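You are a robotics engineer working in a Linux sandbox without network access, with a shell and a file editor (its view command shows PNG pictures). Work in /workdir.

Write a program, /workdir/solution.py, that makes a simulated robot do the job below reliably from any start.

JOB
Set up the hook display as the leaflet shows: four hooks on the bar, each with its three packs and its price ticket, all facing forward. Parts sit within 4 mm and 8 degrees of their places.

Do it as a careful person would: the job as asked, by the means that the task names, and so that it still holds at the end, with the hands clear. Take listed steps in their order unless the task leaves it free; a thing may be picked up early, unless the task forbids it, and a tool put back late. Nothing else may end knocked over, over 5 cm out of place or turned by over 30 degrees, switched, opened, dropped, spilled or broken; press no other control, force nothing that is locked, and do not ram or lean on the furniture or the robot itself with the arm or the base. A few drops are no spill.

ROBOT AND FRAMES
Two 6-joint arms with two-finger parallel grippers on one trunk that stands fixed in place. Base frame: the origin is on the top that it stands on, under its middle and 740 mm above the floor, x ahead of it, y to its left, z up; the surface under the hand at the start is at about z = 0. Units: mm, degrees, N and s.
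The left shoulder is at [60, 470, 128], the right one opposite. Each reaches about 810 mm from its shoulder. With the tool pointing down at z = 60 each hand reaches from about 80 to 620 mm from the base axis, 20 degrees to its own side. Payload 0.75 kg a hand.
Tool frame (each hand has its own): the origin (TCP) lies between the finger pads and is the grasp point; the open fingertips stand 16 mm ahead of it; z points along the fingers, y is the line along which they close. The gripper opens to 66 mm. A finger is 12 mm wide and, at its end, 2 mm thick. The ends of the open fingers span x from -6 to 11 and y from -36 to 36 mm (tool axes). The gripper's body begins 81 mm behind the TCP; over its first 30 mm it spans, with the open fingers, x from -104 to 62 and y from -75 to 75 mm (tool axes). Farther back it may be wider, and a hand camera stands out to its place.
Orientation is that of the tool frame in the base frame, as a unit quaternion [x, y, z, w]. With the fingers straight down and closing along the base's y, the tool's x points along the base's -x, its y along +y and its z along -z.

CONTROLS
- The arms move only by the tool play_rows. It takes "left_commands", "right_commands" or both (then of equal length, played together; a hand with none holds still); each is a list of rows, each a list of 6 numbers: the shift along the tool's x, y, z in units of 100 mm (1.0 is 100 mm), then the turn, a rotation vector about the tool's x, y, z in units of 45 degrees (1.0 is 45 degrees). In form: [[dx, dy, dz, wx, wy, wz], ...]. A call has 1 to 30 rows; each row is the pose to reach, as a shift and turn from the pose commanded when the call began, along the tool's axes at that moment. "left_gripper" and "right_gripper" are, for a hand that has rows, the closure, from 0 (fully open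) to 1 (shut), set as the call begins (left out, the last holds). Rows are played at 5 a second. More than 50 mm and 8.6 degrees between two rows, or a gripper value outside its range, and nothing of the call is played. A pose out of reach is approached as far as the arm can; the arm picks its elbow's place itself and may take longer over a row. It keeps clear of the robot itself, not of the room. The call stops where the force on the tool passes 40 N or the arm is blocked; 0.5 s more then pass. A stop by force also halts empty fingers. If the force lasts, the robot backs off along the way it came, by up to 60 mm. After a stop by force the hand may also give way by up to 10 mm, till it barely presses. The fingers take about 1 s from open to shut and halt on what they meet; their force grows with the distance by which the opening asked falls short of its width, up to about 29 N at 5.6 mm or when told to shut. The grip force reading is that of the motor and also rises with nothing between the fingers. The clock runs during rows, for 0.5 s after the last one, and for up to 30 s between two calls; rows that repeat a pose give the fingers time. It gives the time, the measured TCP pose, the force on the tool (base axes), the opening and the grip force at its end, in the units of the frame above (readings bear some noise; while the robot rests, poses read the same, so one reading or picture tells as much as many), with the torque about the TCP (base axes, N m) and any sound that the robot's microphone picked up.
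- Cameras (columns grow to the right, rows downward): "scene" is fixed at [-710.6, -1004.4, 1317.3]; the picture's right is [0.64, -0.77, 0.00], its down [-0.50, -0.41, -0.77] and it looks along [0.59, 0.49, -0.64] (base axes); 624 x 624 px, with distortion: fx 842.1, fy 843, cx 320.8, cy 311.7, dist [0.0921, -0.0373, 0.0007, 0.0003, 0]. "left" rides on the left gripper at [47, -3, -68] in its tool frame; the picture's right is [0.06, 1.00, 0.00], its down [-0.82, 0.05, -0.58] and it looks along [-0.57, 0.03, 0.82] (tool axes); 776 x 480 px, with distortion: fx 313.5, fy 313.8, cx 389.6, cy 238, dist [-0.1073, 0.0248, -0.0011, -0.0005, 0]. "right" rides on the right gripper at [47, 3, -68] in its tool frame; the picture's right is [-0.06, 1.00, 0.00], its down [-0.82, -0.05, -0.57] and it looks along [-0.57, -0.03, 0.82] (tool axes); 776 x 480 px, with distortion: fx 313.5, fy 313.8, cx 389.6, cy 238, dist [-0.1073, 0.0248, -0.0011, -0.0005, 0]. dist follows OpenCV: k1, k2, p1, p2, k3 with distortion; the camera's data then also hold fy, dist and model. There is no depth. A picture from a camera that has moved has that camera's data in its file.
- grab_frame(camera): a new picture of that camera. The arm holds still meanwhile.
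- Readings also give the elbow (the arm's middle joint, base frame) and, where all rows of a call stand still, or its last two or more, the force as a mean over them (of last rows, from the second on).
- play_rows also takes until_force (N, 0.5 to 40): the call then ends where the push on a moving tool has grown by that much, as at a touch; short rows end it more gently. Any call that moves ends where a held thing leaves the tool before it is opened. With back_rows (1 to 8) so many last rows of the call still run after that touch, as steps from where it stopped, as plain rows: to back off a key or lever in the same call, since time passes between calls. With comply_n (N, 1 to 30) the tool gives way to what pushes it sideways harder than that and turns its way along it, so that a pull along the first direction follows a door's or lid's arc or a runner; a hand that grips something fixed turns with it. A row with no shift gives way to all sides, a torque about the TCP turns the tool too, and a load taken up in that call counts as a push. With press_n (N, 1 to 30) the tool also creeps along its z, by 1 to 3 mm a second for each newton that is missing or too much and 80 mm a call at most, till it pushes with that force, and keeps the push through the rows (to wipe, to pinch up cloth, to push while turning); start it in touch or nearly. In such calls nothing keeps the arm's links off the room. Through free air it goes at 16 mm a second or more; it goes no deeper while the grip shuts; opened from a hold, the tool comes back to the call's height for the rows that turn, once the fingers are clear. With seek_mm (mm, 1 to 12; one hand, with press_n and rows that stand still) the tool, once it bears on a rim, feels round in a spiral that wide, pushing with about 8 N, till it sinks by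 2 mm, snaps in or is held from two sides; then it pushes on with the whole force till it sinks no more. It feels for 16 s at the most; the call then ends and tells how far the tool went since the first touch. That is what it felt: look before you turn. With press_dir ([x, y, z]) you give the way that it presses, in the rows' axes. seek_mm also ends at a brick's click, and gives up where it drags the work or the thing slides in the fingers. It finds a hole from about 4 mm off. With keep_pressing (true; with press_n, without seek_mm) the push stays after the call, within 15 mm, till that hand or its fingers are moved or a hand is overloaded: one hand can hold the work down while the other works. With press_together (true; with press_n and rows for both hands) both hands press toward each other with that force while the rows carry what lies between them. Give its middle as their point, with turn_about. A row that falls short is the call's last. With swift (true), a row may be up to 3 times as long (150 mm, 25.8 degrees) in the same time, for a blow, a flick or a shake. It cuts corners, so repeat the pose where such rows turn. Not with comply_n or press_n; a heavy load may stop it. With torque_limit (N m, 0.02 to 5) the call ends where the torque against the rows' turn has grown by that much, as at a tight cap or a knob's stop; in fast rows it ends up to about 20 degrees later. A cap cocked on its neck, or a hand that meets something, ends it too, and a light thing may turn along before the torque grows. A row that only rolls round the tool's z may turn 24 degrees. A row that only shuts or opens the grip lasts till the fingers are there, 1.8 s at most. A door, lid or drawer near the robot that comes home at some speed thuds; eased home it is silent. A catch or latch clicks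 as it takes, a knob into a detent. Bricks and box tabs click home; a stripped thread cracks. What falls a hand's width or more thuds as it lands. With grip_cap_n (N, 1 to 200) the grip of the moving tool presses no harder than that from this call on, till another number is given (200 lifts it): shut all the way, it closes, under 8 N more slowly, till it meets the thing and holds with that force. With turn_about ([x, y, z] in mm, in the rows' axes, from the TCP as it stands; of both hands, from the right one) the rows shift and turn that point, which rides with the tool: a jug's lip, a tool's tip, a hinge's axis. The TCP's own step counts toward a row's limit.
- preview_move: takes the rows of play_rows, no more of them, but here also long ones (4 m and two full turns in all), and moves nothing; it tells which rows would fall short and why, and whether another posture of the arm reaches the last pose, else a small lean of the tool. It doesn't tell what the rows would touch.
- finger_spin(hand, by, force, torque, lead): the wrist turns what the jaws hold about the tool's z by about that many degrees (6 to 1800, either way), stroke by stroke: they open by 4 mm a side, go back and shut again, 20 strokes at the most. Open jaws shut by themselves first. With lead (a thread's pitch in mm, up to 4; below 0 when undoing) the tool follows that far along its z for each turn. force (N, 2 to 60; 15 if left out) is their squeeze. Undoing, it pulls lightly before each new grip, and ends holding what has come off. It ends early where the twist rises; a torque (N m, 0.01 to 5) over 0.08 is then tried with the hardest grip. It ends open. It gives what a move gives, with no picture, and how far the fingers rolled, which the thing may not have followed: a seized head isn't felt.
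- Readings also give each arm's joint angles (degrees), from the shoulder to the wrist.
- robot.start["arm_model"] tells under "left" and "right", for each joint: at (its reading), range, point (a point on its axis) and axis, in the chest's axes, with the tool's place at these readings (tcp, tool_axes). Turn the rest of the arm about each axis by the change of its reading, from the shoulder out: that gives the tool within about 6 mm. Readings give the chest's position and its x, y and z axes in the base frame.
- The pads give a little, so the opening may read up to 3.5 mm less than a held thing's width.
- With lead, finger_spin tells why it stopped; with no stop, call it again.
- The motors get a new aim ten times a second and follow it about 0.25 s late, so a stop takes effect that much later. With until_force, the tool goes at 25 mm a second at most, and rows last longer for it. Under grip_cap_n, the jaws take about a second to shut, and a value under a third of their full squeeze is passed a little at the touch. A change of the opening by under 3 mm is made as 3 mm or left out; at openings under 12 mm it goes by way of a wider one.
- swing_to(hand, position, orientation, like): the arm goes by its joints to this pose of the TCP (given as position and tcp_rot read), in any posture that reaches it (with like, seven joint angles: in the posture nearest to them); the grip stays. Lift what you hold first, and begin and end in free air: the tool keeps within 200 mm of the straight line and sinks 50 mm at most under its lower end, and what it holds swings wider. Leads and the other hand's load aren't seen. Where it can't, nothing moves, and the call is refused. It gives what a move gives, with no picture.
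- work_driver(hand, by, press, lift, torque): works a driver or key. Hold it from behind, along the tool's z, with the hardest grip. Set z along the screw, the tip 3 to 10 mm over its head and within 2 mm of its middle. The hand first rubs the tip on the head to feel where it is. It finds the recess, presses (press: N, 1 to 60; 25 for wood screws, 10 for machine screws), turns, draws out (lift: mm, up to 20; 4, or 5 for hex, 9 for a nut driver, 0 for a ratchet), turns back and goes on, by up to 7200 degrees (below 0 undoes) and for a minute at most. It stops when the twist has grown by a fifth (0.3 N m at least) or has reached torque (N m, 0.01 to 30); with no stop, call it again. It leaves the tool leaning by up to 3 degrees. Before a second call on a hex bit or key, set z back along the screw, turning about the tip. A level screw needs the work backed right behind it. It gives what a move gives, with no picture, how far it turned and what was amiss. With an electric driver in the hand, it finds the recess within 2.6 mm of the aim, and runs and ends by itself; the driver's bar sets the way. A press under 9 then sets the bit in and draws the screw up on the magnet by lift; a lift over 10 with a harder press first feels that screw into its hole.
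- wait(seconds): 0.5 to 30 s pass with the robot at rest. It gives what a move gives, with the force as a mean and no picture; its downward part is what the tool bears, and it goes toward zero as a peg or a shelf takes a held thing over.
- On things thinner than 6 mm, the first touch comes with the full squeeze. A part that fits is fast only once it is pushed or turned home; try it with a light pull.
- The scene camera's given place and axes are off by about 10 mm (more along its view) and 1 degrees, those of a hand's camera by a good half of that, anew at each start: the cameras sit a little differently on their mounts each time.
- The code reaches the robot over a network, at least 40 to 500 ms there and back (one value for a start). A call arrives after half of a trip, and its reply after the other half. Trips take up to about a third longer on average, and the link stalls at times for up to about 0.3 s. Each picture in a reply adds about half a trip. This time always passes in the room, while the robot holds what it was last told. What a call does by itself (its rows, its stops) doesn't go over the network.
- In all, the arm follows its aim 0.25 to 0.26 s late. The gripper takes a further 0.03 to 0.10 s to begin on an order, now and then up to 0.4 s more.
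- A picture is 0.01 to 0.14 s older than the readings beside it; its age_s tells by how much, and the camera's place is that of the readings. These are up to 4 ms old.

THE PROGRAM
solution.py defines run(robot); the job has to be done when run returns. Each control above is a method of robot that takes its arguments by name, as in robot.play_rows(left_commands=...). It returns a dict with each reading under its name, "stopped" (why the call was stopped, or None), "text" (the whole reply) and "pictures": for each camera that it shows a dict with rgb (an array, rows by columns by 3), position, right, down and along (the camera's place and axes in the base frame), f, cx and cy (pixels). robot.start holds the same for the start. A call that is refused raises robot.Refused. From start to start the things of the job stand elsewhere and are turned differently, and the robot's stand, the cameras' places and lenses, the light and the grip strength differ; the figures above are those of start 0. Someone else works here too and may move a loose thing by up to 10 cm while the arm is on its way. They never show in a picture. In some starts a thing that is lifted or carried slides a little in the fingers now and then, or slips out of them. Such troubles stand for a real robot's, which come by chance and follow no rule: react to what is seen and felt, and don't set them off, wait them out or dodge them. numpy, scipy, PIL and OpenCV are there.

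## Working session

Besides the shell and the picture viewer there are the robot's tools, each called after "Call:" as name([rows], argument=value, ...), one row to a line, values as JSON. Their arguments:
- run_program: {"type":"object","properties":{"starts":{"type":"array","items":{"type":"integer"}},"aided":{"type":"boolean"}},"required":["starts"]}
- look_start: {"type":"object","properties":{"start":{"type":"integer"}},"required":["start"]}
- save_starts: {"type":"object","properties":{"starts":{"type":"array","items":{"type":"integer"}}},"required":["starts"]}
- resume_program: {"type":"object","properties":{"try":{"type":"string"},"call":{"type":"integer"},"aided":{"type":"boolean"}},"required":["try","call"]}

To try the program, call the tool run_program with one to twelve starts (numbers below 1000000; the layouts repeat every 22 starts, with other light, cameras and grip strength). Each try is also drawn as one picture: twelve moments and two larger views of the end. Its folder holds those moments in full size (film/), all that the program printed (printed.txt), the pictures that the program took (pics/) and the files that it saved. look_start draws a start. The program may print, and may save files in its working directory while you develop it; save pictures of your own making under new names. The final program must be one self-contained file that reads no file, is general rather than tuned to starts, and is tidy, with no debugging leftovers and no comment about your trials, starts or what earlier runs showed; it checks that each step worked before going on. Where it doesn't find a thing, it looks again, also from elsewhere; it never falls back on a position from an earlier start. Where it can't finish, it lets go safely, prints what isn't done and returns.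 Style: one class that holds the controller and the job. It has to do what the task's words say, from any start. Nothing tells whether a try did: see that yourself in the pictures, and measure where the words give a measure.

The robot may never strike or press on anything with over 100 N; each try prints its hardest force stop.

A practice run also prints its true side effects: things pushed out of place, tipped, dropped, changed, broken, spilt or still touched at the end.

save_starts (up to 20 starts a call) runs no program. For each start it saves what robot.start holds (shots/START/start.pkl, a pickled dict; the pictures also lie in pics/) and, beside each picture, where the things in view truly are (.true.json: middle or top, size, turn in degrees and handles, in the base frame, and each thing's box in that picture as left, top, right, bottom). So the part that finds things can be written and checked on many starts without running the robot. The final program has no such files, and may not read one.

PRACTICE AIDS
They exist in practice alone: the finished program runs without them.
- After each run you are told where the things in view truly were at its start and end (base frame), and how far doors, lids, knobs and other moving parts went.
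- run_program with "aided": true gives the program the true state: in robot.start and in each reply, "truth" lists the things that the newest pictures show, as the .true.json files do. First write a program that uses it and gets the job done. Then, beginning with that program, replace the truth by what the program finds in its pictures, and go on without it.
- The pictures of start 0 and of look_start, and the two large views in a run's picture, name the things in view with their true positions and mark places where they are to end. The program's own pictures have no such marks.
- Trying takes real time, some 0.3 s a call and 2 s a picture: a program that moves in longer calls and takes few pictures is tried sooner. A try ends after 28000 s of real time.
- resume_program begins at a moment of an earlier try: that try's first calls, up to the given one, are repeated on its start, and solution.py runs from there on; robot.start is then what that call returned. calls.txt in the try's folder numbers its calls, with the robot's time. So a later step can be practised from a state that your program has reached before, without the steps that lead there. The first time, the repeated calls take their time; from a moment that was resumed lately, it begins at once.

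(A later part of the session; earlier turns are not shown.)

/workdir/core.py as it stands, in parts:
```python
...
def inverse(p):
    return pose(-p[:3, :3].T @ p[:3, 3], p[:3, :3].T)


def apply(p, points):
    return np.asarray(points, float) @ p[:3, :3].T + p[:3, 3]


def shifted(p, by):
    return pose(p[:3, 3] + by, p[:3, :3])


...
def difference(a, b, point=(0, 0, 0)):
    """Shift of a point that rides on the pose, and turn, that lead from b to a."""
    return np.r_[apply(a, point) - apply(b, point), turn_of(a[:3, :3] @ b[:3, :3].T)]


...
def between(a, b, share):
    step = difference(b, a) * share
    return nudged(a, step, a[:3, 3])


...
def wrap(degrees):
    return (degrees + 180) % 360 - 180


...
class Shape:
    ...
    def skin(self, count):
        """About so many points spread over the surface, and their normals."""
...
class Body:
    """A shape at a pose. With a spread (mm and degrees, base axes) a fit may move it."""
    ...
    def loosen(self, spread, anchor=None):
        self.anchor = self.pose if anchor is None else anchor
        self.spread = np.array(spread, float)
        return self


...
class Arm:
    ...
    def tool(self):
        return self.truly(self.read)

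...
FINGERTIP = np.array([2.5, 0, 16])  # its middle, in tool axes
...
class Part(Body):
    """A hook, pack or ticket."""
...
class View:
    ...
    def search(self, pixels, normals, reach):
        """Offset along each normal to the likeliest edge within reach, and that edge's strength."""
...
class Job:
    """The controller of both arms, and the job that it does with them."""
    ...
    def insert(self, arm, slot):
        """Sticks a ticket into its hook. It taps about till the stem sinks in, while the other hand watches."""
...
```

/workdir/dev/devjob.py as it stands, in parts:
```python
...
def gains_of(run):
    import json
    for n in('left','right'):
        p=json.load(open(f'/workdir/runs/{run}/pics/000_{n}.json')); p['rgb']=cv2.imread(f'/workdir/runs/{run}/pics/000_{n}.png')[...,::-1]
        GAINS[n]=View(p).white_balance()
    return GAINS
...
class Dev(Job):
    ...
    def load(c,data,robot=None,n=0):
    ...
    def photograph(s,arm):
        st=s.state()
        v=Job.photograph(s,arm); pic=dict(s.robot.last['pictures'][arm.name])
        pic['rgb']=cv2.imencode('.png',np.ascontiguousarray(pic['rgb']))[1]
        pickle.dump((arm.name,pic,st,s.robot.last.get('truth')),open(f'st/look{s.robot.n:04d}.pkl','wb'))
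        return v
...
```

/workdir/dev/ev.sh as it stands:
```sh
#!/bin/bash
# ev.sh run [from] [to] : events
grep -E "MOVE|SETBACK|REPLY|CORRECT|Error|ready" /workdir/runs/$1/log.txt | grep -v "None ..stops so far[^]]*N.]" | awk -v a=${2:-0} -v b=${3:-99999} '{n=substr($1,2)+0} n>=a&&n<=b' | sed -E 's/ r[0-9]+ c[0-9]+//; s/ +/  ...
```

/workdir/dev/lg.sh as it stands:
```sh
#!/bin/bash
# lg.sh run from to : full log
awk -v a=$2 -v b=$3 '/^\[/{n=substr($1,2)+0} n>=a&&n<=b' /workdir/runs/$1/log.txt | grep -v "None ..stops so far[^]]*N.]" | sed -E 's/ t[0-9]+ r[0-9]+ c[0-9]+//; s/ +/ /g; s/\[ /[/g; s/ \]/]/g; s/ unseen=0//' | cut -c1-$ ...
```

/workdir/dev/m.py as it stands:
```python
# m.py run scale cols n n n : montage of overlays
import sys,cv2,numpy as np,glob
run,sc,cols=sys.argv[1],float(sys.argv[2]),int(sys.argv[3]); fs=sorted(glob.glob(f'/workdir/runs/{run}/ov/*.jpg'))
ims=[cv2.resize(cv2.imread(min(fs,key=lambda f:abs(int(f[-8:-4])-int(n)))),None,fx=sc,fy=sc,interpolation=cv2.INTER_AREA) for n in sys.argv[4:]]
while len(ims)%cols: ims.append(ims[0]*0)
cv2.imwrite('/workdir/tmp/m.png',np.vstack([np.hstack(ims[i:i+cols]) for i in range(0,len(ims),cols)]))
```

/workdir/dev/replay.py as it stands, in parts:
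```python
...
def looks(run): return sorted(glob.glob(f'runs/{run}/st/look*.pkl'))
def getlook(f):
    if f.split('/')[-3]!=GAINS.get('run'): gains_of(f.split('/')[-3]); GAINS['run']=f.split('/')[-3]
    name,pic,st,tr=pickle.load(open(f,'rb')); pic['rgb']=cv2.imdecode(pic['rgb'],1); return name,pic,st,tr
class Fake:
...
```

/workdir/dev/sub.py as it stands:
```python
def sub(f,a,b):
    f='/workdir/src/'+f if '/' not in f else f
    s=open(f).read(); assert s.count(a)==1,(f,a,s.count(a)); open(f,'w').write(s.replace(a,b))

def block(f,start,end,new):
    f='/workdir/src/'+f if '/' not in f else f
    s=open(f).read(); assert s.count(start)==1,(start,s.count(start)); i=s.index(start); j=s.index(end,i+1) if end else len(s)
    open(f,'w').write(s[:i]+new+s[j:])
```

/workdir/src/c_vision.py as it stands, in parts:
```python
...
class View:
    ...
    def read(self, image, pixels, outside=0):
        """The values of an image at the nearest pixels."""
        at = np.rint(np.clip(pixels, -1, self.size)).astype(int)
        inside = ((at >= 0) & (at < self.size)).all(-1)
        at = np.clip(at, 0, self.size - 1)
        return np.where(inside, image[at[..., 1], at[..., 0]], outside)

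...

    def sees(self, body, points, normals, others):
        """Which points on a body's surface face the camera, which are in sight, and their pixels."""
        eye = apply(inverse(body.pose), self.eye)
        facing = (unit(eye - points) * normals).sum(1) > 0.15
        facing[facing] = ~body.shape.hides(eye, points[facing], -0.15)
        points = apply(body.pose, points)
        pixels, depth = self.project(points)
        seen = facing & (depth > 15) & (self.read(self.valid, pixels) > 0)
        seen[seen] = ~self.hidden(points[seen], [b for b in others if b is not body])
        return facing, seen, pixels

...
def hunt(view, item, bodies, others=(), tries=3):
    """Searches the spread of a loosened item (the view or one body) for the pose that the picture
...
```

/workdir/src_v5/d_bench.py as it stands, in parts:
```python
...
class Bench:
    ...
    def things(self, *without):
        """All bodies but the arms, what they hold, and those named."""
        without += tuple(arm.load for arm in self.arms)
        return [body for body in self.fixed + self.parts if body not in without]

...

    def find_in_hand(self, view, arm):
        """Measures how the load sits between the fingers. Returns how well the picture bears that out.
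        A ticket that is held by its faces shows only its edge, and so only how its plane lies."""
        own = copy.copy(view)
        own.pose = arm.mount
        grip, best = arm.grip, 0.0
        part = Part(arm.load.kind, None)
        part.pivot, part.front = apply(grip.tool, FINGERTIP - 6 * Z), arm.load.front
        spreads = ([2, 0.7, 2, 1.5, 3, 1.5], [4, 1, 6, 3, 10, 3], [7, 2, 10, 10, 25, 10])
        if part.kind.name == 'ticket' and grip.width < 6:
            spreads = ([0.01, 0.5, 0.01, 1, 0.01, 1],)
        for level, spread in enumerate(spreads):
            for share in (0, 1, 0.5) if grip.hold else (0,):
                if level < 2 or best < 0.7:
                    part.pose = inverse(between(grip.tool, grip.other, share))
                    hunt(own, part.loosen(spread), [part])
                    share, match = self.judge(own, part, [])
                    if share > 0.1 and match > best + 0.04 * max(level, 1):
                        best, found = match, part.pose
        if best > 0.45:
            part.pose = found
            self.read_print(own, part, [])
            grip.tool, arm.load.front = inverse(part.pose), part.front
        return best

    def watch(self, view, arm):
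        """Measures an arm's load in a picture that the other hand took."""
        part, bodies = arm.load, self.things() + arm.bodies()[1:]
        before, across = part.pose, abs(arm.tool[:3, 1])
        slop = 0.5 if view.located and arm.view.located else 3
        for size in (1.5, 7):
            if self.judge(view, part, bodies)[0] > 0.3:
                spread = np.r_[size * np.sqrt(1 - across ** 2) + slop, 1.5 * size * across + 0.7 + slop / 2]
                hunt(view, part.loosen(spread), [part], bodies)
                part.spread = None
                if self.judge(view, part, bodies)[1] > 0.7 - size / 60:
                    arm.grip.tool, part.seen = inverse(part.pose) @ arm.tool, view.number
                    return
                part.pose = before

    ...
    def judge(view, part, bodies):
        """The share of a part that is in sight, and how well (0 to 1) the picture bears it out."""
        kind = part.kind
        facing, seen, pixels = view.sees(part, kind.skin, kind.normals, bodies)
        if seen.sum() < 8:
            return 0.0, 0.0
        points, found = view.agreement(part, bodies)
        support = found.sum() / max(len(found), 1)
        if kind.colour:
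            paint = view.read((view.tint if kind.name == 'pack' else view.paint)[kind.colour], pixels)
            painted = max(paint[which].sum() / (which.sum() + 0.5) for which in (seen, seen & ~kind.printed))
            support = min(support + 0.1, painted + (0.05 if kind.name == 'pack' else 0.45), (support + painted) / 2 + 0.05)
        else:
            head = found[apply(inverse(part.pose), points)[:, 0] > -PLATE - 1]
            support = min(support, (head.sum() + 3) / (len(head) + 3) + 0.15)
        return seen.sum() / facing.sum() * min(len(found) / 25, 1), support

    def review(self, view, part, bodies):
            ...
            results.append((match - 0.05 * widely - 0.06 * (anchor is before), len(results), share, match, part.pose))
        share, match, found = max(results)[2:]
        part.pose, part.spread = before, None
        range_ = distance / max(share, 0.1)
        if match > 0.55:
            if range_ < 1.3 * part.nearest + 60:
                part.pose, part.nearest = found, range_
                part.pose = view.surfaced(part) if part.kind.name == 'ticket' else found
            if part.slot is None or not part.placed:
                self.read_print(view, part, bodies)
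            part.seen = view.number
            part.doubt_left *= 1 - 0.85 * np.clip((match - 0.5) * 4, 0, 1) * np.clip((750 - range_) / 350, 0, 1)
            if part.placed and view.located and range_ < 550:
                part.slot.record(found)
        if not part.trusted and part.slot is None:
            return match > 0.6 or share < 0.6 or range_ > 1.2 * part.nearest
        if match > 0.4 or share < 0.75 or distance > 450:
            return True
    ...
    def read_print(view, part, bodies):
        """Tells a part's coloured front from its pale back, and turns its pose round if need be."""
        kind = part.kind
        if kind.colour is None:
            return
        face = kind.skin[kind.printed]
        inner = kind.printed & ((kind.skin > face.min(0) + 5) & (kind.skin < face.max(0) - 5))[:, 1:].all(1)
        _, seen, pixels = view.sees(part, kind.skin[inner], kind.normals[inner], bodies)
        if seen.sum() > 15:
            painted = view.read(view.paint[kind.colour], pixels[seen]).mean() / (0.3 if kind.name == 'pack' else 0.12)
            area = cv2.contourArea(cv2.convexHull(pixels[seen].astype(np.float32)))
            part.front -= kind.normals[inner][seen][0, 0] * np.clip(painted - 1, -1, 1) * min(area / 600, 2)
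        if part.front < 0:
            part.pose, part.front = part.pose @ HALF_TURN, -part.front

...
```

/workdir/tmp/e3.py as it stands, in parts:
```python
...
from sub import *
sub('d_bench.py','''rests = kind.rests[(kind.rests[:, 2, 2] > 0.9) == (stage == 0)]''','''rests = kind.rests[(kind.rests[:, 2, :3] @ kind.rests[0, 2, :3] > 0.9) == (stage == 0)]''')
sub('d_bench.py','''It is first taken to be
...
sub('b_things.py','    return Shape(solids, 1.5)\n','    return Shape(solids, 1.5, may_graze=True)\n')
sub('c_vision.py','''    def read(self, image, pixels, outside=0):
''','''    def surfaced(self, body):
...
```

View /workdir/tmp/m.png

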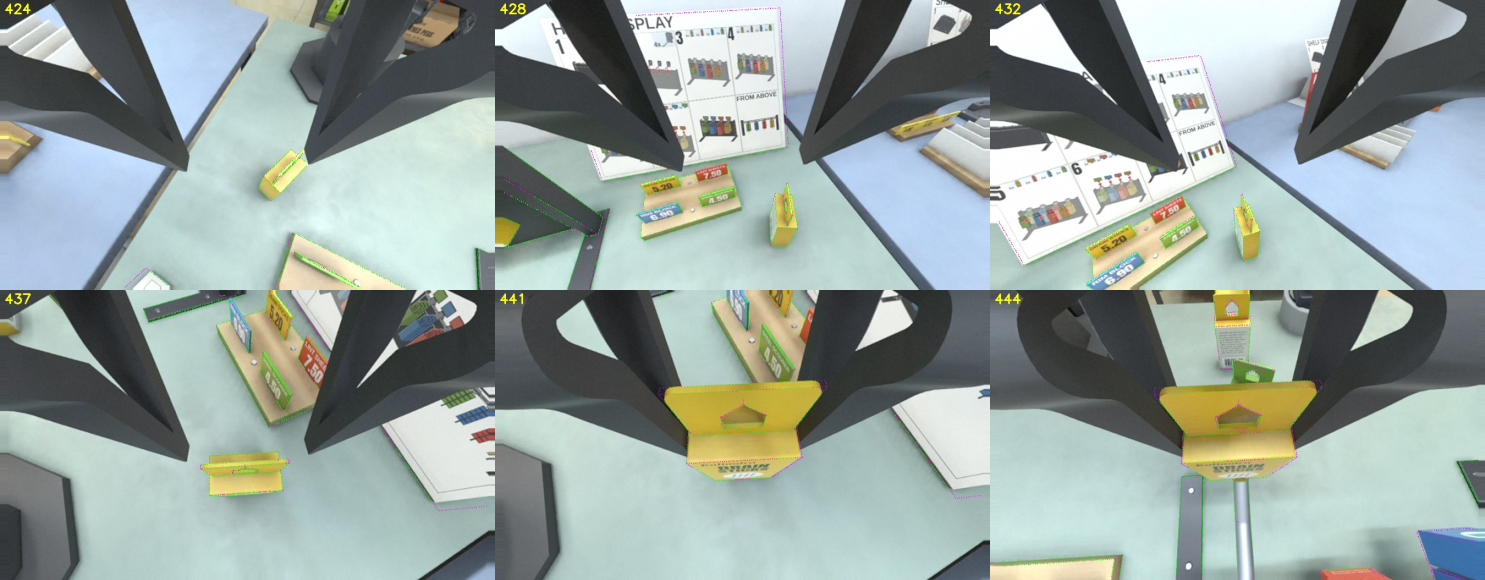

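```bash
cd /workdir && dev/ev.sh 032_start44 250 410 | cut -c1-130; dev/lg.sh 032_start44 312 345
```

```text
[256 t479] REPLY stopped in row 9 (right hand): the held thing left the tool
[258 t482] SETBACK a yellow pack slipped out of the right hand
[276 t510] MOVE right yellow pack [166 -238 56] -> yellow pack 1 cost 0.5 a [0.3 0. -1. ] c [-0. -1. -0.] plan 0.8s
[296 t542] MOVE left blue pack [214 90 61] -> blue pack 1 cost 0.9 a [0.3 0. -1. ] c [-0. -1. -0.] plan 0.7s
[330 t601] CORRECT hook 2 [-0. -1.6 -1.6 -0. -1.7 -0.1]
[344 t617] CORRECTED hook 2 [0.2 0. -1.7 -0. -1.5 0.1] | true display hook [385, 30, 197] yaw -90 tilt 1
[344 t617] MOVE left blue pack [420 35 61] -> [164 87 91] cost 4.1 a [-1. 0. -0.] c [-0. -1. -0.] plan 2.5s
[350 t631] SETBACK the hand no longer fits at a blue pack
[350 t631] MOVE left blue pack [420 35 62] -> [239 87 91] cost 4.9 a [1. 0. -0.] c [0. 1. 0.] plan 3.7s
[358 t651] SETBACK the left arm finds no clear route
[358 t651] MOVE left blue pack [421 33 85] -> blue pack 1 cost 0.5 a [1. 0. -0.] c [-0. 1. -0.] plan 0.0s
[369 t684] MOVE left green pack [171 -27 50] -> green pack 1 cost 0.5 a [0.3 0. -1. ] c [-0. -1. -0.] plan 0.6s
[388 t715] MOVE left blue pack [267 440 61] -> blue pack 2 cost 0.6 a [0.3 0. -1. ] c [-0. -1. -0.] plan 0.5s
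[409 t752] MOVE right yellow pack [331 -508 56] -> yellow pack 2 cost 1.0 a [0.3 0. -1. ] c [-0. -1. -0.] plan 0.4s
[312] carry to [348.2 36.5 173.6] miss [0.3 1.1 1.1] F=[-3.3 5.9 -2.1]
[313] carry to [419.4 36.5 172.2] miss [1.1 -1. 0.2] F=[-4.1 6.9 -3.6]
[314] look left 0.7s loc=1 [0.2 0.5 -0.1 -0.2 -0. -0.] unseen=28 inhand=[0. 0. 0. 0. 0. 0.] w=44.8
[317] settle((0.5, 1.8, 1.5)) [0.7 -0.4 -1.7 0.3 0.1 -0.2] -> [-0.2 0.5 -1.2 0.4 0.4 0.] in 2
[317] carry to [419.4 37.5 168.1] miss [-0.2 0.5 -1.2] F=[2.5 -3.5 1.2]
[320] look left 1.0s loc=1 [-0.2 -0.8 -0.2 0.2 -0.1 0.] unseen=25
[320] PUT blue pack [420. 36.8 139.6] err [0.6 -0.4 2.2 -0.4 -0.4 -0.] seen False | true display hook [384.0, 29.0, 197.0] yaw -90.0 tilt 2
[322] look left 1.0s loc=1 [-0.3 -0.1 0.5 0. 0.1 -0.] unseen=24
 + blue pack [418.8 34.7 62.6] rest=0 yaw=179
 - blue pack [420. 36.8 139.6]
[324] look left 0.4s loc=1 [0.4 0.3 0.8 -0.1 -0. 0.] unseen=28
[326] look left 0.4s loc=1 [-0.1 0.4 -0.7 -0.1 0. 0.] unseen=28
[328] look left 0.4s loc=1 [0.3 -0.2 0.4 0.1 0. -0.] unseen=28
[330] look left 0.4s loc=1 [-0.4 -0.1 -0.6 -0.1 -0. 0.] unseen=28
[330] CORRECT hook 2 [-0. -1.6 -1.6 -0. -1.7 -0.1]
[333] look left 0.4s loc=1 [0.1 -0.2 0.3 0.1 0.1 0.1] unseen=28
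[334] settle(1.6) [0.5 0.3 -0.5 -0. 0.3 0.] -> [0.5 0.3 -0.5 -0. 0.3 0.] in 0
[336] carry to [444.2 36.3 207.7] miss [0.4 0.5 0.7] F=[-4.8 5.9 -2.8]
[337] look left 0.5s loc=1 [0. 0.2 -0.2 -0. -0.1 0.] unseen=28 inhand=[-0.7 0. -0.2 0.4 0.1 -0.2] w=15.7
[340] settle((3, 0.5, 3)) [0.2 1.4 0.5 0.2 0. -0.1] -> [0.7 -0. 1.5 -0.3 0.2 0.1] in 2
[340] carry to [444.6 37.2 208.] miss [0.7 -0. 1.5] F=[5.8 -6.5 1.3]
[341] lower to [444.6 37.2 205.] +-1.5 miss [0.4 0.1 -1.3] F=[5.4 -4.1 2.4]
[344] look left 0.4s loc=1 [0.2 -0.1 0.4 -0. 0.1 -0.] unseen=28
[344] CORRECTED hook 2 [0.2 0. -1.7 -0. -1.5 0.1] | true display hook [385.0, 30.0, 197.0] yaw -90.0 tilt 1
[344] MOVE left blue pack [420.1 35.4 61.7] -> [164.6 87.2 91.7] cost 4.1 approach [-1. 0. -0.] closing [-0. -1. -0.] plan 2.5s
```

```bash
cd /workdir && dev/lg.sh 032_start44 296 312;  python dev/m.py 032_start44 0.55 3 301 303 307 310 314 320
```

```text
[296] look right 0.6s loc=1 [-0.2 -0.8 0.4 -0.3 0.3 -0.] unseen=28
[296] PUT yellow pack [420. -142.3 141.4] err [0.5 0.5 -1. -0.2 -0.2 0.] seen True | true display hook [384.0, -150.0, 196.0] yaw -90.0 tilt 2
[296] MOVE left blue pack [214.8 90.3 61.9] -> blue pack 1 cost 0.9 approach [0.3 0. -1.] closing [-0. -1. -0.] plan 0.7s
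[301] look left 0.3s loc=1 [-0.3 -0.1 0.2 -0.1 0.1 -0.] unseen=28
[303] look left 0.2s loc=1 [-0.5 -0.2 1.5 -0.4 -0.2 0.3] unseen=28
[304] settle(1.6) [0.4 0.4 0.9 0. 0. -0.2] -> [0.4 0.4 0.9 0. 0. -0.2] in 0
[307] look left 0.4s loc=0 unseen=28 inhand=[0. 0. 0. 0. 0. 0.] w=45.8
[307] took blue pack w 45.8
[311] look left 0.5s loc=1 [-0.5 0.7 -0.5 -0.1 0.1 -0.] unseen=28 inhand=[0. 0. 0. 0. 0. 0.] w=44.8
[311] settle((4, 1.5, 1.5)) [-0.5 0. 1.2 0.3 0.1 -0.1] -> [-0.5 0. 1.2 0.3 0.1 -0.1] in 0
[312] carry to [348.2 36.5 173.6] miss [0.3 1.1 1.1] F=[-3.3 5.9 -2.1]
```

View /workdir/tmp/m.png

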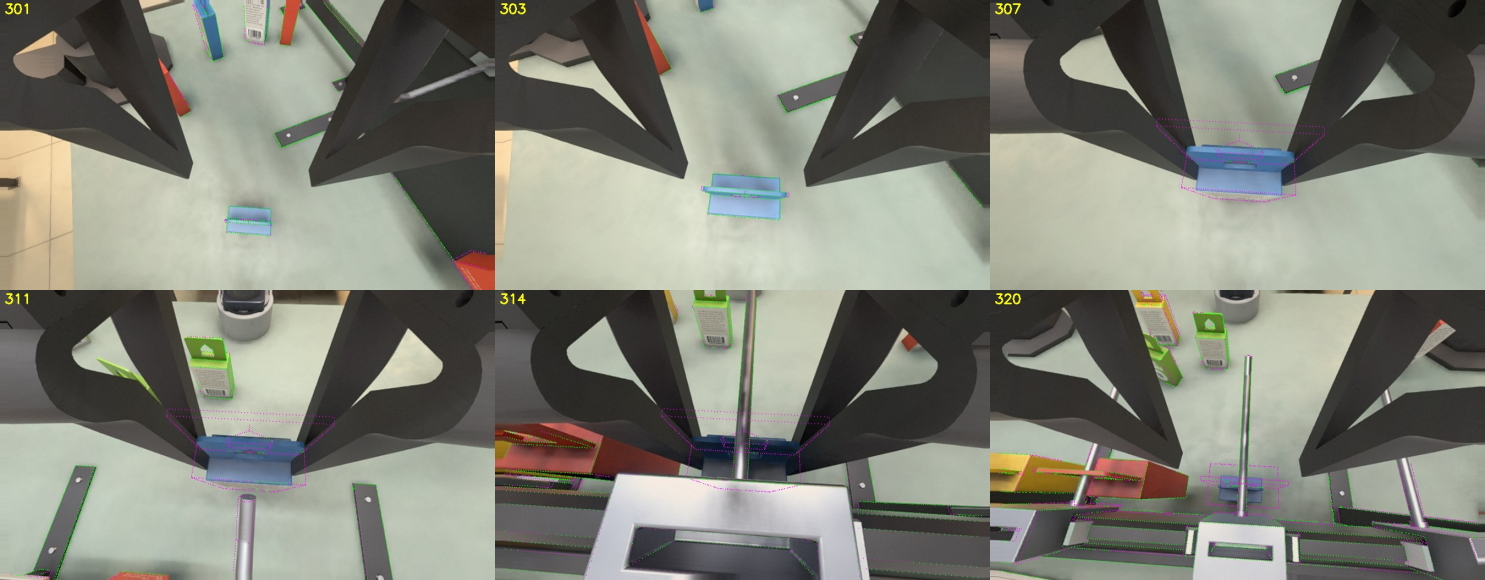

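```bash
cd /workdir && python - <<'E'
import re,glob,numpy as np
np.set_printoptions(suppress=True,precision=1)
for f in sorted(glob.glob('runs/0[23][26]_*/log.txt')):
    kind=''; out=[]
    for l in open(f):
        m=re.search(r'MOVE \w+ (.*?) \[',l) or re.search(r'CORRECT (.*?) \[',l)
        if m: kind=m.group(1)
        m=re.search(r'^\[(\d+).*inhand=\[(.*?)\] w=([\d.]+)',l)
        if m:
            v=np.array(m.group(2).split(),float)
            if '-' not in m.group(2) and not v.any(): out.append(f'{m.group(1)}:{kind}:NONE')
            elif np.linalg.norm(v[:3])>6 or np.linalg.norm(v[3:])>8: out.append(f'{m.group(1)}:{kind}:{np.linalg.norm(v[:3]):.0f}mm/{np.linalg.norm(v[3:]):.0f}d')
    print(f[5:-8],' '.join(out)[:420])
E
```

```text
026_start1 139:green pack:13mm/3d 177:hook:42mm/30d 454:blue pack:NONE 472:green pack:6mm/1d 477:green pack:NONE 518:yellow pack:6mm/2d 638:blue pack:19mm/1d
026_start11 53:blue pack:NONE 56:blue pack:22mm/3d 58:blue pack:6mm/2d 292:red pack:12mm/1d
026_start15 124:yellow pack:4mm/11d 288:red pack:NONE 334:green pack:NONE
026_start16 212:hook:3mm/9d 506:green pack:NONE 510:green pack:NONE
026_start19 
026_start3 122:hook:4mm/13d
026_start4 354:blue pack:NONE 373:red pack:NONE 394:yellow pack:9mm/13d 431:green pack:NONE 586:blue pack:21mm/2d
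026_start7 257:blue pack:NONE
032_start44 243:red pack:NONE 291:yellow pack:NONE 307:blue pack:NONE 311:blue pack:NONE 314:blue pack:NONE 383:green pack:NONE 519:yellow pack 2:2mm/179d 524:yellow pack:8mm/27d 546:yellow pack:13mm/53d 576:yellow pack:NONE 742:green pack:28mm/3d 745:green pack:13mm/1d
032_start46 325:red pack:NONE 347:yellow pack:NONE 372:blue pack:NONE 613:yellow pack:10mm/1d 1233:green pack 1:NONE
032_start49 
032_start50 107:green pack:NONE 186:green pack:NONE 340:green pack:NONE 387:red pack:NONE 404:yellow pack:NONE
032_start52 338:green pack:NONE 361:yellow pack:NONE
032_start53 
032_start54 37:blue pack:6mm/0d 252:yellow pack:NONE 274:blue pack:NONE 295:red pack:NONE 312:green pack:NONE
032_start56 276:blue pack:NONE
032_start57 
032_start58 
032_start61 305:red pack:NONE 344:yellow pack:NONE 762:green ticket:NONE
032_start62 
```

```bash
cd /workdir && cat > dev/mm.py <<'E'
# mm.py scale cols run:n ... : montage of overlays from several runs
import sys,cv2,numpy as np,glob
sc,cols=float(sys.argv[1]),int(sys.argv[2]); ims=[]
for a in sys.argv[3:]:
    run,n=a.split(':'); fs=sorted(glob.glob(f'/workdir/runs/{run}/ov/*.jpg') or glob.glob(f'/workdir/{run}/ov/*.jpg'))
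    ims.append(cv2.resize(cv2.imread(min(fs,key=lambda f:abs(int(f[-8:-4])-int(n)))),None,fx=sc,fy=sc,interpolation=cv2.INTER_AREA))
while len(ims)%cols: ims.append(ims[0]*0)
cv2.imwrite('/workdir/tmp/m.png',np.vstack([np.hstack(ims[i:i+cols]) for i in range(0,len(ims),cols)]))
E
python dev/mm.py 0.5 3 032_start44:243 032_start50:107 032_start50:186 026_start16:506 026_start16:510 026_start1:454 026_start1:477 032_start44:742 026_start4:394
```

```text
(no output)
```

View /workdir/tmp/m.png

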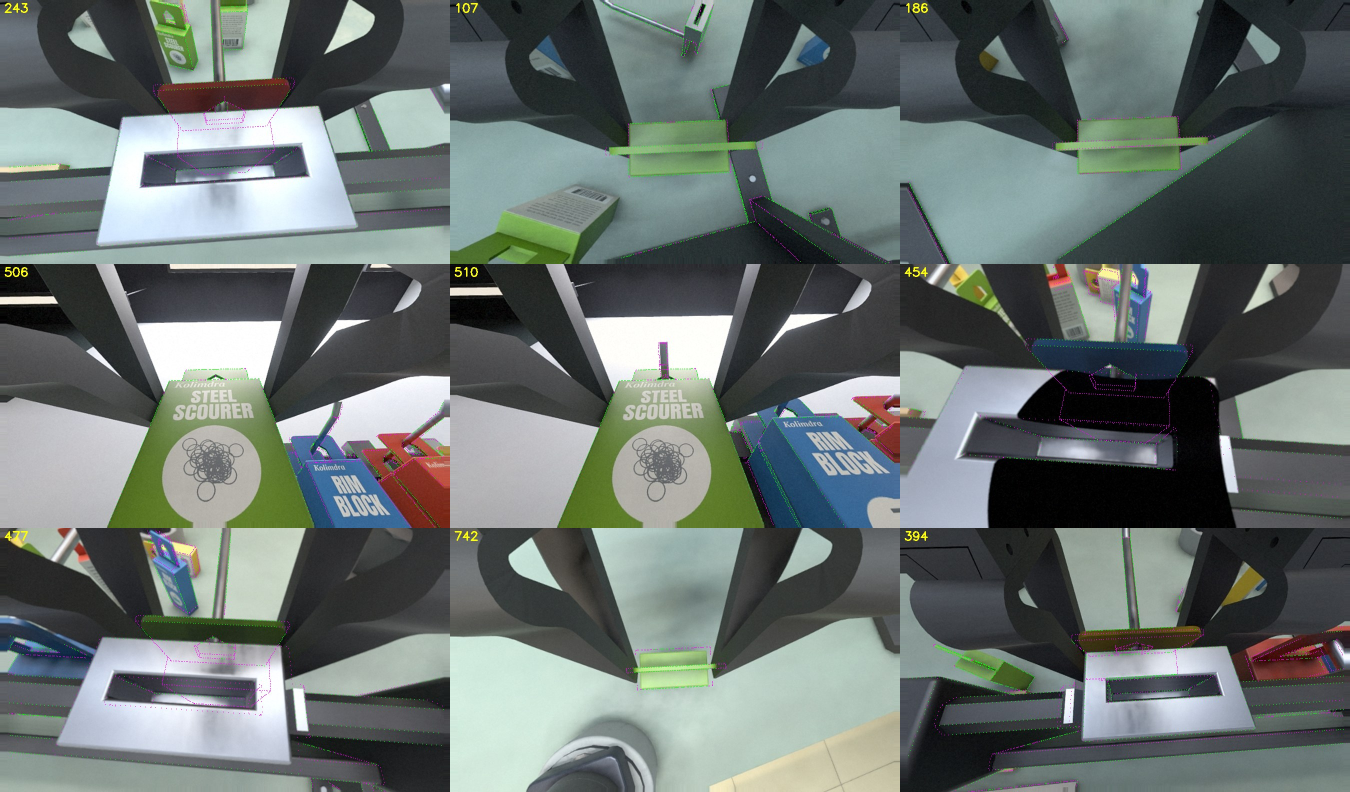

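```bash
cd /workdir && cat > tmp/e.py <<'E'
import sys; sys.path.insert(0,'dev')
from sub import *
block('d_bench.py','    def find_in_hand(','    def watch(','''    def find_in_hand(self, view, arm):
        """Measures how the load sits between the fingers, where it may have turned or slid down.
        A ticket that is held by its faces shows only its edge, and so only how its plane lies."""
        own = copy.copy(view)
        own.pose = arm.mount
        bodies = [Body(body.shape, inverse(arm.tool) @ body.pose) for body in self.things()]
        grip, best, found = arm.grip, 0.4, None
        part = Part(arm.load.kind, None)
        part.pivot, part.front = apply(grip.tool, FINGERTIP - 6 * Z), arm.load.front
        searches = [(0, [2, 0.7, 2, 1.5, 3, 1.5]), (0, [4, 1, 6, 3, 10, 3]), (0, [7, 2, 10, 10, 25, 10])]
        searches += [(slide, [3, 1, 5, 2, 6, 2]) for slide in (12, 22, 32, 42)]
        if part.kind.name == 'ticket' and grip.width < 6:
            searches = [(0, [0.01, 0.5, 0.01, 1, 0.01, 1])]
        for level, (slide, spread) in enumerate(searches):
            for share in (0, 1, 0.5) if grip.hold else (0,):
                if level < 2 or best < 0.75:
                    part.pose = shifted(inverse(between(grip.tool, grip.other, share)), arm.tool[2, :3] * -slide)
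                    hunt(own, part.loosen(spread), [part], bodies)
                    share, match = self.judge(own, part, bodies)
                    if share > 0.1 and match - 0.04 * min(level, 2) > best:
                        best, found = match - 0.04 * min(level, 2), part.pose
        if found is not None:
            part.pose = found
            self.read_print(own, part, bodies)
            grip.tool, arm.load.front, arm.load.seen = inverse(part.pose), part.front, view.number

''')
sub('d_bench.py',"""            painted = max(paint[which].sum() / (which.sum() + 0.5) for which in (seen, seen & ~kind.printed))
""","""            expected = np.where(kind.printed & (kind.name == 'pack'), 0.7, 1)
            painted = max(paint[which].sum() / (expected[which].sum() + 0.5) for which in (seen, seen & ~kind.printed))
""")
sub('d_bench.py',"(support + painted) / 2 + 0.05)","(support + min(painted, 1)) / 2 + 0.05)")
sub('c_vision.py',"""    def sees(self, body, points, normals, others):""","""    def sees(self, body, points, normals, others, grazing=0.15):""")
sub('c_vision.py',"normals).sum(1) > 0.15","normals).sum(1) > grazing")
block('d_bench.py',"        _, seen, pixels = view.sees(part, kind.skin[inner]","        if part.front < 0:","""        _, seen, pixels = view.sees(part, kind.skin[inner], kind.normals[inner], bodies, 0.05)
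        if seen.sum() > 15:
            paint, even = (view.tint, 0.35) if kind.name == 'pack' else (view.paint, 0.12)
            painted = np.clip(view.read(paint[kind.colour], pixels[seen]).mean() / even - 1, -1, 1)
            narrow, wide = sorted(cv2.minAreaRect(pixels[seen].astype(np.float32))[1])
            part.front -= kind.normals[inner][seen][0, 0] * painted * np.clip((narrow - 3) * wide / 600, 0, 2)
""")
sub('d_bench.py',"            if part.slot is None or not part.placed:\n","            if part.front < 1 or not part.placed:\n")
E
python tmp/e.py; dev/build.sh; cat > dev/inh2.py <<'E'
from replay import *
run=sys.argv[1]; rows=[]
for f in looks(run):
    name,pic,st,tr=getlook(f); s=Dev.load(st); arm=s.arms[name=='right']
    if s.bench is None or not arm.load: continue
    s.robot=Fake(); s.robot.pic=pic; v=Job.photograph(s,arm); g=arm.grip.tool; arm.load.front=10; t=time.process_time()
    s.bench.find_in_hand(v,arm); t=time.process_time()-t; d=difference(inverse(arm.grip.tool),inverse(g),g[:3,3])
    v.pose=arm.tool@arm.mount; arm.load.pose=arm.tool@inverse(arm.grip.tool); sh,m=s.bench.judge(v,arm.load,s.bench.things())
    rows.append((arm.load.kind.name,sh,m,arm.load.front-10,t))
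    if arm.load.seen!=v.number or np.linalg.norm(d[:3])>5 or np.linalg.norm(d[3:])>6 or m<.55 or arm.load.front<9.99: print(run,f[-8:-4],arm.load.kind,'seen',arm.load.seen==v.number,d,'share %.2f match %.2f front %.1f'%(sh,m,arm.load.front-10))
np.set_printoptions(precision=2)
print(run,*[f'{k} {np.percentile([r[1:] for r in rows if r[0]==k],[0,50],axis=0).T.ravel()}' for k in('hook','pack') if any(r[0]==k for r in rows)])
E
time dev/par.sh dev/inh2.py 032_start44 032_start50 026_start16 026_start1 026_start4 032_start46 026_start11 032_start58
```

```text
032_start44 0284 yellow pack seen True [-0.3 -0.2 -0.8  0.2 -0.   0.7] share 1.00 match 0.83 front -1.6
032_start44 0287 yellow pack seen True [-0.   0.2 -0.1 -0.4 -0.1 -0.5] share 0.97 match 0.83 front -1.9
032_start44 0307 blue pack seen True [-6.5  0.2 21.1 -0.6 -0.6 -0.4] share 1.00 match 0.95 front 0.0
032_start44 0311 blue pack seen True [-6.5 -0.2 21.2  0.3 -0.4  0.1] share 1.00 match 0.85 front 0.1
032_start44 0314 blue pack seen True [-7.  -0.  22.   0.6 -0.4  0.3] share 0.75 match 0.78 front 0.0
032_start44 0383 green pack seen False [0. 0. 0. 0. 0. 0.] share 0.73 match 0.28 front 0.0
032_start44 0441 yellow pack seen True [-0.  -0.1 -0.3  0.4 -0.2  0.5] share 1.00 match 0.87 front -1.3
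032_start44 0444 yellow pack seen True [-0.1  0.   0.  -0.1  0.  -0.1] share 1.00 match 0.83 front -1.4
032_start44 0448 yellow pack seen True [-0.2  0.1 -0.1 -0.2 -0.4 -0.1] share 0.85 match 0.73 front -0.2
032_start44 0519 yellow pack seen True [ 0.3  0.3  0.3  1.7 -0.2  0.3] share 0.66 match 0.91 front -2.0
032_start44 0524 yellow pack seen True [-4.2 -0.2  7.2 -1.  26.7 -0.8] share 1.00 match 0.83 front 2.0
032_start44 0546 yellow pack seen True [-5.2 10.6  6.3 50.4 10.9  9.9] share 0.50 match 1.01 front 0.0
032_start44 0621 green pack seen True [-0.1 -0.   0.   0.1 -0.   0.1] share 0.92 match 0.82 front -0.5
032_start44 0742 green pack seen True [-19.7   0.1  34.   -0.4   0.3   0.3] share 1.00 match 0.98 front 0.0
032_start44 0745 green pack seen True [-6.6  0.9 10.8  2.   1.   1.2] share 1.00 match 0.95 front 0.0
032_start44 hook [0.81 0.84 0.76 0.89 0.   0.   0.12 0.14] pack [ 0.18  1.    0.28  0.86 -2.    1.57  0.12  0.14]
032_start50 0340 green pack seen False [0. 0. 0. 0. 0. 0.] share 0.60 match 0.15 front 0.0
032_start50 0399 yellow pack seen True [ 0.1  0.1 -0.2  0.2 -0.1  0. ] share 1.00 match 0.86 front -1.3
032_start50 0401 yellow pack seen True [-0.  -0.2  0.1  0.4  0.1  0.3] share 1.00 match 0.89 front -0.8
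032_start50 0529 green pack seen True [-0.2 -0.1  1.  -0.3 -0.   0. ] share 1.00 match 0.96 front -0.3
032_start50 hook [0.83 0.85 0.74 0.84 0.   0.   0.12 0.14] pack [ 0.41  1.    0.15  0.87 -1.27  1.44  0.11  0.14]
026_start16 0212 hook seen True [-1.6  0.1  2.4 -0.2  9.3  0.1] share 0.87 match 0.90 front 0.0
026_start16 0355 yellow pack seen True [-0.1  0.  -0.  -0.  -0.1  0. ] share 0.90 match 0.77 front -0.6
026_start16 0421 blue pack seen True [-0.1  0.  -0.1 -0.1 -0.2 -0.1] share 0.91 match 0.67 front -0.5
026_start16 0490 yellow pack seen True [-0.   0.  -0.  -0.1 -0.1 -0.1] share 0.85 match 0.78 front -1.5
026_start16 0506 green pack seen True [19.3  0.4 -5.7 -1.5 -3.  -1.3] share 0.67 match 0.58 front -0.2
026_start16 0510 green pack seen True [-0.5 -0.   0.3  0.   0.3 -0.1] share 0.87 match 0.51 front -0.2
026_start16 0595 blue pack seen True [ 0.   0.   0.1 -0.1  0.1 -0.2] share 0.91 match 0.74 front -0.5
026_start16 hook [0.82 0.87 0.78 0.89 0.   0.   0.13 0.15] pack [ 0.67  1.    0.51  0.83 -1.52  1.46  0.13  0.17]
026_start1 0139 green pack seen True [ 6.4  0.3 11.4 -0.6 -3.   0.1] share 1.00 match 0.86 front 2.0
026_start1 0177 hook seen True [-23.6   3.1  35.    1.5  29.4   5.8] share 0.89 match 0.51 front 0.0
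026_start1 0472 green pack seen True [-1.9 -0.2  5.9  0.4  1.3  0.3] share 0.94 match 0.75 front 2.0
026_start1 0477 green pack seen False [0. 0. 0. 0. 0. 0.] share 0.23 match 0.34 front 0.0
026_start1 0518 yellow pack seen True [ 3.  -0.2  5.8 -0.3 -1.9  0.3] share 1.00 match 0.88 front 2.0
026_start1 0542 red pack seen True [-0.1 -0.1 -0.1  0.2 -0.3 -0.1] share 0.92 match 0.79 front -1.2
026_start1 0638 blue pack seen True [ 5.3  0.1 23.6 -0.7  0.8 -0.1] share 1.00 match 0.83 front 1.8
026_start1 0641 blue pack seen True [ 0.9 -0.2  5.3 -0.3  1.   0.4] share 1.00 match 0.79 front 2.0
026_start1 hook [0.25 0.82 0.51 0.85 0.   0.   0.13 0.16] pack [ 0.15  1.    0.34  0.85 -1.21  1.8   0.12  0.17]
026_start4 0431 green pack seen False [0. 0. 0. 0. 0. 0.] share 0.00 match 0.00 front 0.0
026_start4 0499 yellow pack seen True [-0.   0.1  0.  -0.2 -0.  -0.3] share 0.86 match 0.83 front -1.1
026_start4 0586 blue pack seen True [ 3.2 -0.1 26.   1.   0.9  0.1] share 0.99 match 0.86 front 2.0
026_start4 0588 blue pack seen True [ 2.1  0.2  4.7  0.5 -1.3  0.1] share 0.99 match 0.99 front 1.8
026_start4 0634 green pack seen True [ 4.4 -0.3  3.7 -1.2 -6.8 -0.8] share 0.99 match 0.96 front 1.3
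026_start4 0857 green ticket seen True [-0.  -0.4  0.  -0.3 -0.  -0.7] share 0.75 match 0.56 front -0.0
026_start4 hook [0.17 0.87 0.82 0.88 0.   0.   0.13 0.14] pack [ 0.    1.    0.    0.86 -1.07  1.91  0.15  0.17]
032_start46 0272 hook seen True [-1.  -0.4  1.3 -0.8  6.3 -1. ] share 0.96 match 0.89 front 0.0
032_start46 0325 red pack seen True [ 0.  -0.1  0.2  0.1  0.2  0.1] share 0.69 match 0.51 front 0.0
032_start46 0347 yellow pack seen True [-0.   0.   0.1 -0.1  0.1 -0.1] share 0.75 match 0.54 front 0.0
032_start46 0456 yellow pack seen True [-0.   0.2  0.1 -0.4  0.1 -0.4] share 0.88 match 0.85 front -0.8
032_start46 0533 red pack seen True [ 4.  -0.2  3.2 -0.8 -0.3  0.3] share 0.75 match 1.01 front 2.0
032_start46 0613 yellow pack seen True [ 1.8 -0.1 10.5  0.2  0.9 -0.2] share 1.00 match 0.80 front 1.9
032_start46 0972 green ticket seen True [ 0.   0.7  0.   0.5  0.  -0.4] share 0.77 match 0.51 front 0.0
032_start46 0974 green ticket seen True [ 0.   0.1  0.   0.1 -0.  -0.3] share 0.69 match 0.48 front 0.0
032_start46 0987 green ticket seen True [-0.   0.4 -0.   0.   0.   0.2] share 0.86 match 0.51 front 0.0
032_start46 0992 green ticket seen True [-0.   0.1  0.   0.7 -0.   0.4] share 0.86 match 0.53 front 0.0
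032_start46 0994 green ticket seen True [-0.   0.1  0.  -0.2 -0.  -0.3] share 0.86 match 0.65 front -0.1
032_start46 0999 green ticket seen True [ 0.  -0.2  0.   0.1 -0.   0.2] share 0.86 match 0.53 front 0.0
032_start46 1075 green ticket seen True [ 0.   0.2  0.  -0.5 -0.   0.2] share 0.86 match 0.64 front -0.1
032_start46 1091 green ticket seen True [-0.   0.1 -0.  -0.1 -0.  -0.2] share 0.82 match 0.61 front -0.2
032_start46 1132 green ticket seen True [-0.   0.1  0.   0.6  0.  -0. ] share 0.82 match 0.51 front 0.0
032_start46 1135 green ticket seen True [ 0.   0.2  0.  -0.9 -0.   0.2] share 0.86 match 0.56 front -0.2
032_start46 1141 green ticket seen True [-0.   0.2  0.  -0.2 -0.  -0.1] share 0.82 match 0.53 front -0.3
032_start46 1233 green pack seen False [0. 0. 0. 0. 0. 0.] share 0.75 match 0.15 front 0.0
032_start46 hook [0.81 0.84 0.76 0.88 0.   0.   0.15 0.15] pack [ 0.4   1.    0.15  0.85 -0.85  1.96  0.14  0.17]
026_start11 0053 blue pack seen True [11.4 -0.2 41.7  0.   0.4  0.1] share 1.00 match 0.93 front 2.0
026_start11 0056 blue pack seen True [ 7.4  0.4 27.7 -1.7  0.7  0.3] share 1.00 match 0.94 front 2.0
026_start11 0058 blue pack seen True [1.1 0.2 5.9 0.9 0.7 1.3] share 1.00 match 0.95 front 2.0
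026_start11 0292 red pack seen True [-5.1 -0.1 18.1 -0.1  0.2 -0.1] share 1.00 match 0.90 front 0.6
026_start11 0429 yellow pack seen True [-0.1  0.2  0.  -0.3 -0.1 -0.2] share 0.86 match 0.79 front -0.6
026_start11 0514 red pack seen True [-0.  -0.3  0.2  0.6  0.1  0.3] share 0.90 match 0.88 front -0.7
026_start11 0600 green pack seen True [ 0.1 -0.   0.1  0.   0.2  0.1] share 0.90 match 0.75 front -1.3
026_start11 0645 red pack seen True [-0.   0.1 -0.  -0.2 -0.  -0.2] share 0.92 match 0.82 front -0.7
026_start11 hook [0.82 0.98 0.69 0.87 0.   0.   0.12 0.16] pack [ 0.55  1.    0.66  0.87 -1.34  1.35  0.11  0.15]
032_start58 0089 green pack seen True [-1.2  0.5  0.3  0.2 -0.4  0.7] share 1.00 match 0.89 front -1.9
032_start58 0091 green pack seen True [ 0.1 -0.1 -0.2  0.3 -0.1  0.4] share 1.00 match 0.82 front -0.4
032_start58 hook [0.82 0.84 0.78 0.89 0.   0.   0.13 0.14] pack [ 1.    1.    0.82  0.9  -1.92  0.95  0.11  0.13]
real	1m34.867s
user	2m52.580s
sys	0m3.122s
```

```bash
cd /workdir && python dev/mm.py 0.5 3 032_start44:284 032_start50:399 032_start58:89 026_start16:490 026_start11:600 026_start1:177
```

```text
(no output)
```

View /workdir/tmp/m.png

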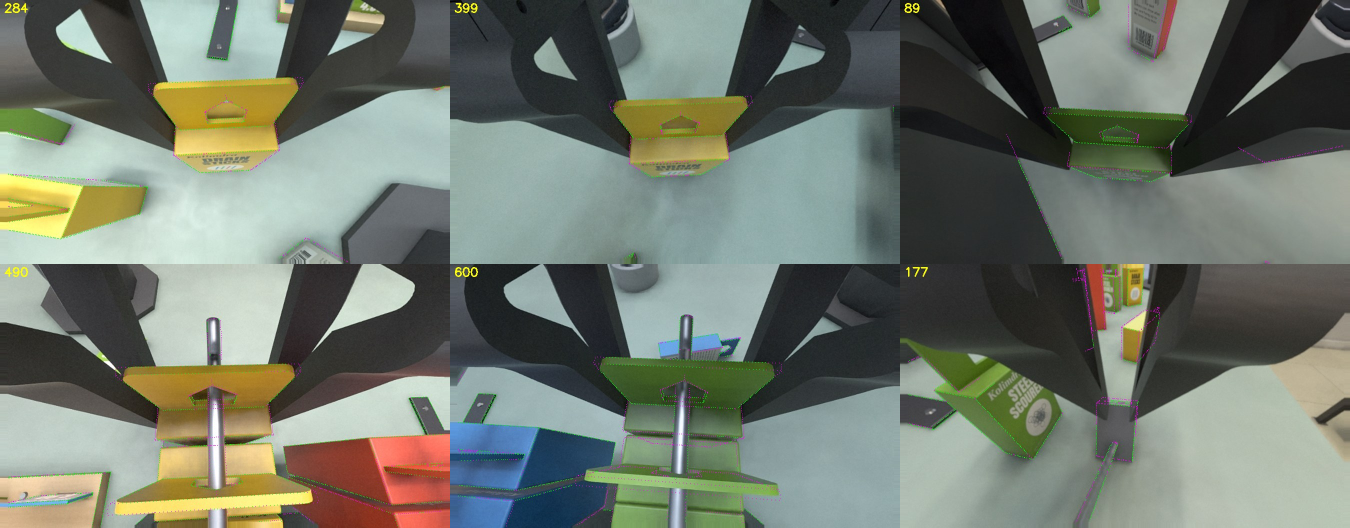

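```bash
cd /workdir && cat > tmp/c5.py <<'E'
import sys; sys.path.insert(0,'dev')
from replay import *
import matplotlib; matplotlib.use('Agg'); import matplotlib.pyplot as plt
E
python -c "import matplotlib" 2>&1; cat > tmp/c5.py <<'E'
import sys; sys.path.insert(0,'dev')
from replay import *
def hsv(x): return cv2.cvtColor(np.float32(x).reshape(-1,1,3)/255,cv2.COLOR_RGB2HSV).reshape(-1,3)
K={str(k):k for k in COUNTS}; D=collections.defaultdict(list)
for f in sorted(glob.glob('tmp/col_*.pkl')):
    G_=gains_of(f[8:-4])
    for x in pickle.load(open(f,'rb')):
        for name,front,skin,nor,pr,col,px in x['faces']:
            k=K[name]; face=k.skin[k.printed]; inner=pr&((skin>face.min(0)+5)&(skin<face.max(0)-5))[:,1:].all(1)
            if inner.sum()<=15: continue
            h,s,v=hsv(col[inner]*G_[x['cam']]).T; m,sp,hi,lo=HUES[k.colour]; t=(abs(wrap(h-m))<sp)&(s*v>.075)
            narrow,wide=sorted(cv2.minAreaRect(px[inner].astype(np.float32))[1]); w=np.clip((narrow-3)*wide/600,0,2)
            if w>.25: D[name].append(((t&(s>lo)).mean(),(t&(s>hi)).mean(),nor[inner][0,0]<0,w,f[8:-4],x['n'],np.median(v)))
for name,r in sorted(D.items()):
    a=np.array([q[:4] for q in r],float); c=0 if 'pack' in name else 1
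    for side in(1,0): print(f'{name:14s}','BF'[side],np.histogram(a[a[:,2]==side,c],np.r_[0,.03,.06,.1:1.01:.1])[0])
    print('    ',[(q[4][4:],q[5],'BF'[int(q[2])],round(float(q[c]),2),round(float(q[6]),2)) for q in r if (q[c]>(.2,.06)[c] if not q[2] else q[c]<(.4,.14)[c])][:9])
E
python tmp/c5.py
```

```text
Traceback (most recent call last):
  File "<string>", line 1, in <module>
    import matplotlib
ModuleNotFoundError: No module named 'matplotlib'
blue pack      F [ 0  0  0  0  2  1  2  2 32 83 38  5]
blue pack      B [145   0   0   1   0   0   0   1   1   0   0   0]
     [('start0', 12, 'B', 0.64, 0.31), ('start1', 12, 'B', 0.51, 0.3), ('start1', 16, 'F', 0.23, 0.22), ('start1', 28, 'F', 0.38, 0.24), ('start61', 26, 'F', 0.28, 0.2)]
blue ticket    F [10  1  1  5  2  3  9  9 18  8  0  0]
blue ticket    B [11  0  0  0  0  0  0  0  0  0  0  0]
     [('start0', 581, 'F', 0.0, 0.59), ('start5', 43, 'F', 0.0, 0.56), ('start11', 723, 'F', 0.06, 0.45), ('start1', 609, 'F', 0.0, 0.57), ('start19', 21, 'F', 0.0, 0.62), ('start4', 340, 'F', 0.13, 0.38), ('start44', 27, 'F', 0.0, 0.71), ('start44', 78, 'F', 0.0, 0.82), ('start49', 69, 'F', 0.0, 0.68)]
green pack     F [  0   0   0   3   1  10  46 108  24   3   2   0]
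green pack     B [151   1   1   1   0   0   3   0   0   0   0   1]
     [('start28', 33, 'F', 0.11, 0.29), ('start28', 35, 'F', 0.17, 0.32), ('start30', 29, 'F', 0.39, 0.43), ('start5', 575, 'F', 0.37, 0.63), ('start11', 1518, 'F', 0.37, 0.33), ('start7', 17, 'F', 0.27, 0.34), ('start7', 29, 'F', 0.34, 0.29), ('start1', 16, 'F', 0.11, 0.27), ('start1', 380, 'F', 0.35, 0.54)]
green ticket   F [ 0  0  0  1  0  2  3 12 25  4  0  0]
green ticket   B [8 0 0 0 0 0 0 0 0 0 0 0]
     [('start61', 221, 'F', 0.11, 0.51)]
red pack       F [ 1  0  0  0  0  0  1  1 50 91 25  0]
red pack       B [120   1   0   0   0   0   0   0   0   0   0   0]
     [('start19', 21, 'F', 0.0, 0.59)]
red ticket     F [ 0  0  0  0  0  0  0  5  5 12 31  5]
red ticket     B [2 0 0 0 0 0 0 0 0 0 0 0]
     []
yellow pack    F [  5   0   0   0   0   0   0   4  27 107  13   4]
yellow pack    B [148   0   0   1   0   1   0   4   5   4   0   3]
     [('start28', 581, 'B', 1.0, 0.48), ('start7', 12, 'B', 0.74, 0.42), ('start7', 17, 'B', 0.74, 0.52), ('start11', 28, 'B', 0.62, 0.25), ('start11', 33, 'B', 0.74, 0.51), ('start11', 39, 'B', 0.73, 0.51), ('start11', 58, 'F', 0.0, 0.61), ('start11', 60, 'F', 0.0, 0.59), ('start16', 19, 'B', 0.6, 0.51)]
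yellow ticket  F [ 0  0  1  0  0  0  0  2  0  1  3 72]
yellow ticket  B [3 0 0 0 0 0 0 0 0 0 0 0]
     [('start49', 613, 'F', 0.08, 0.35)]
```

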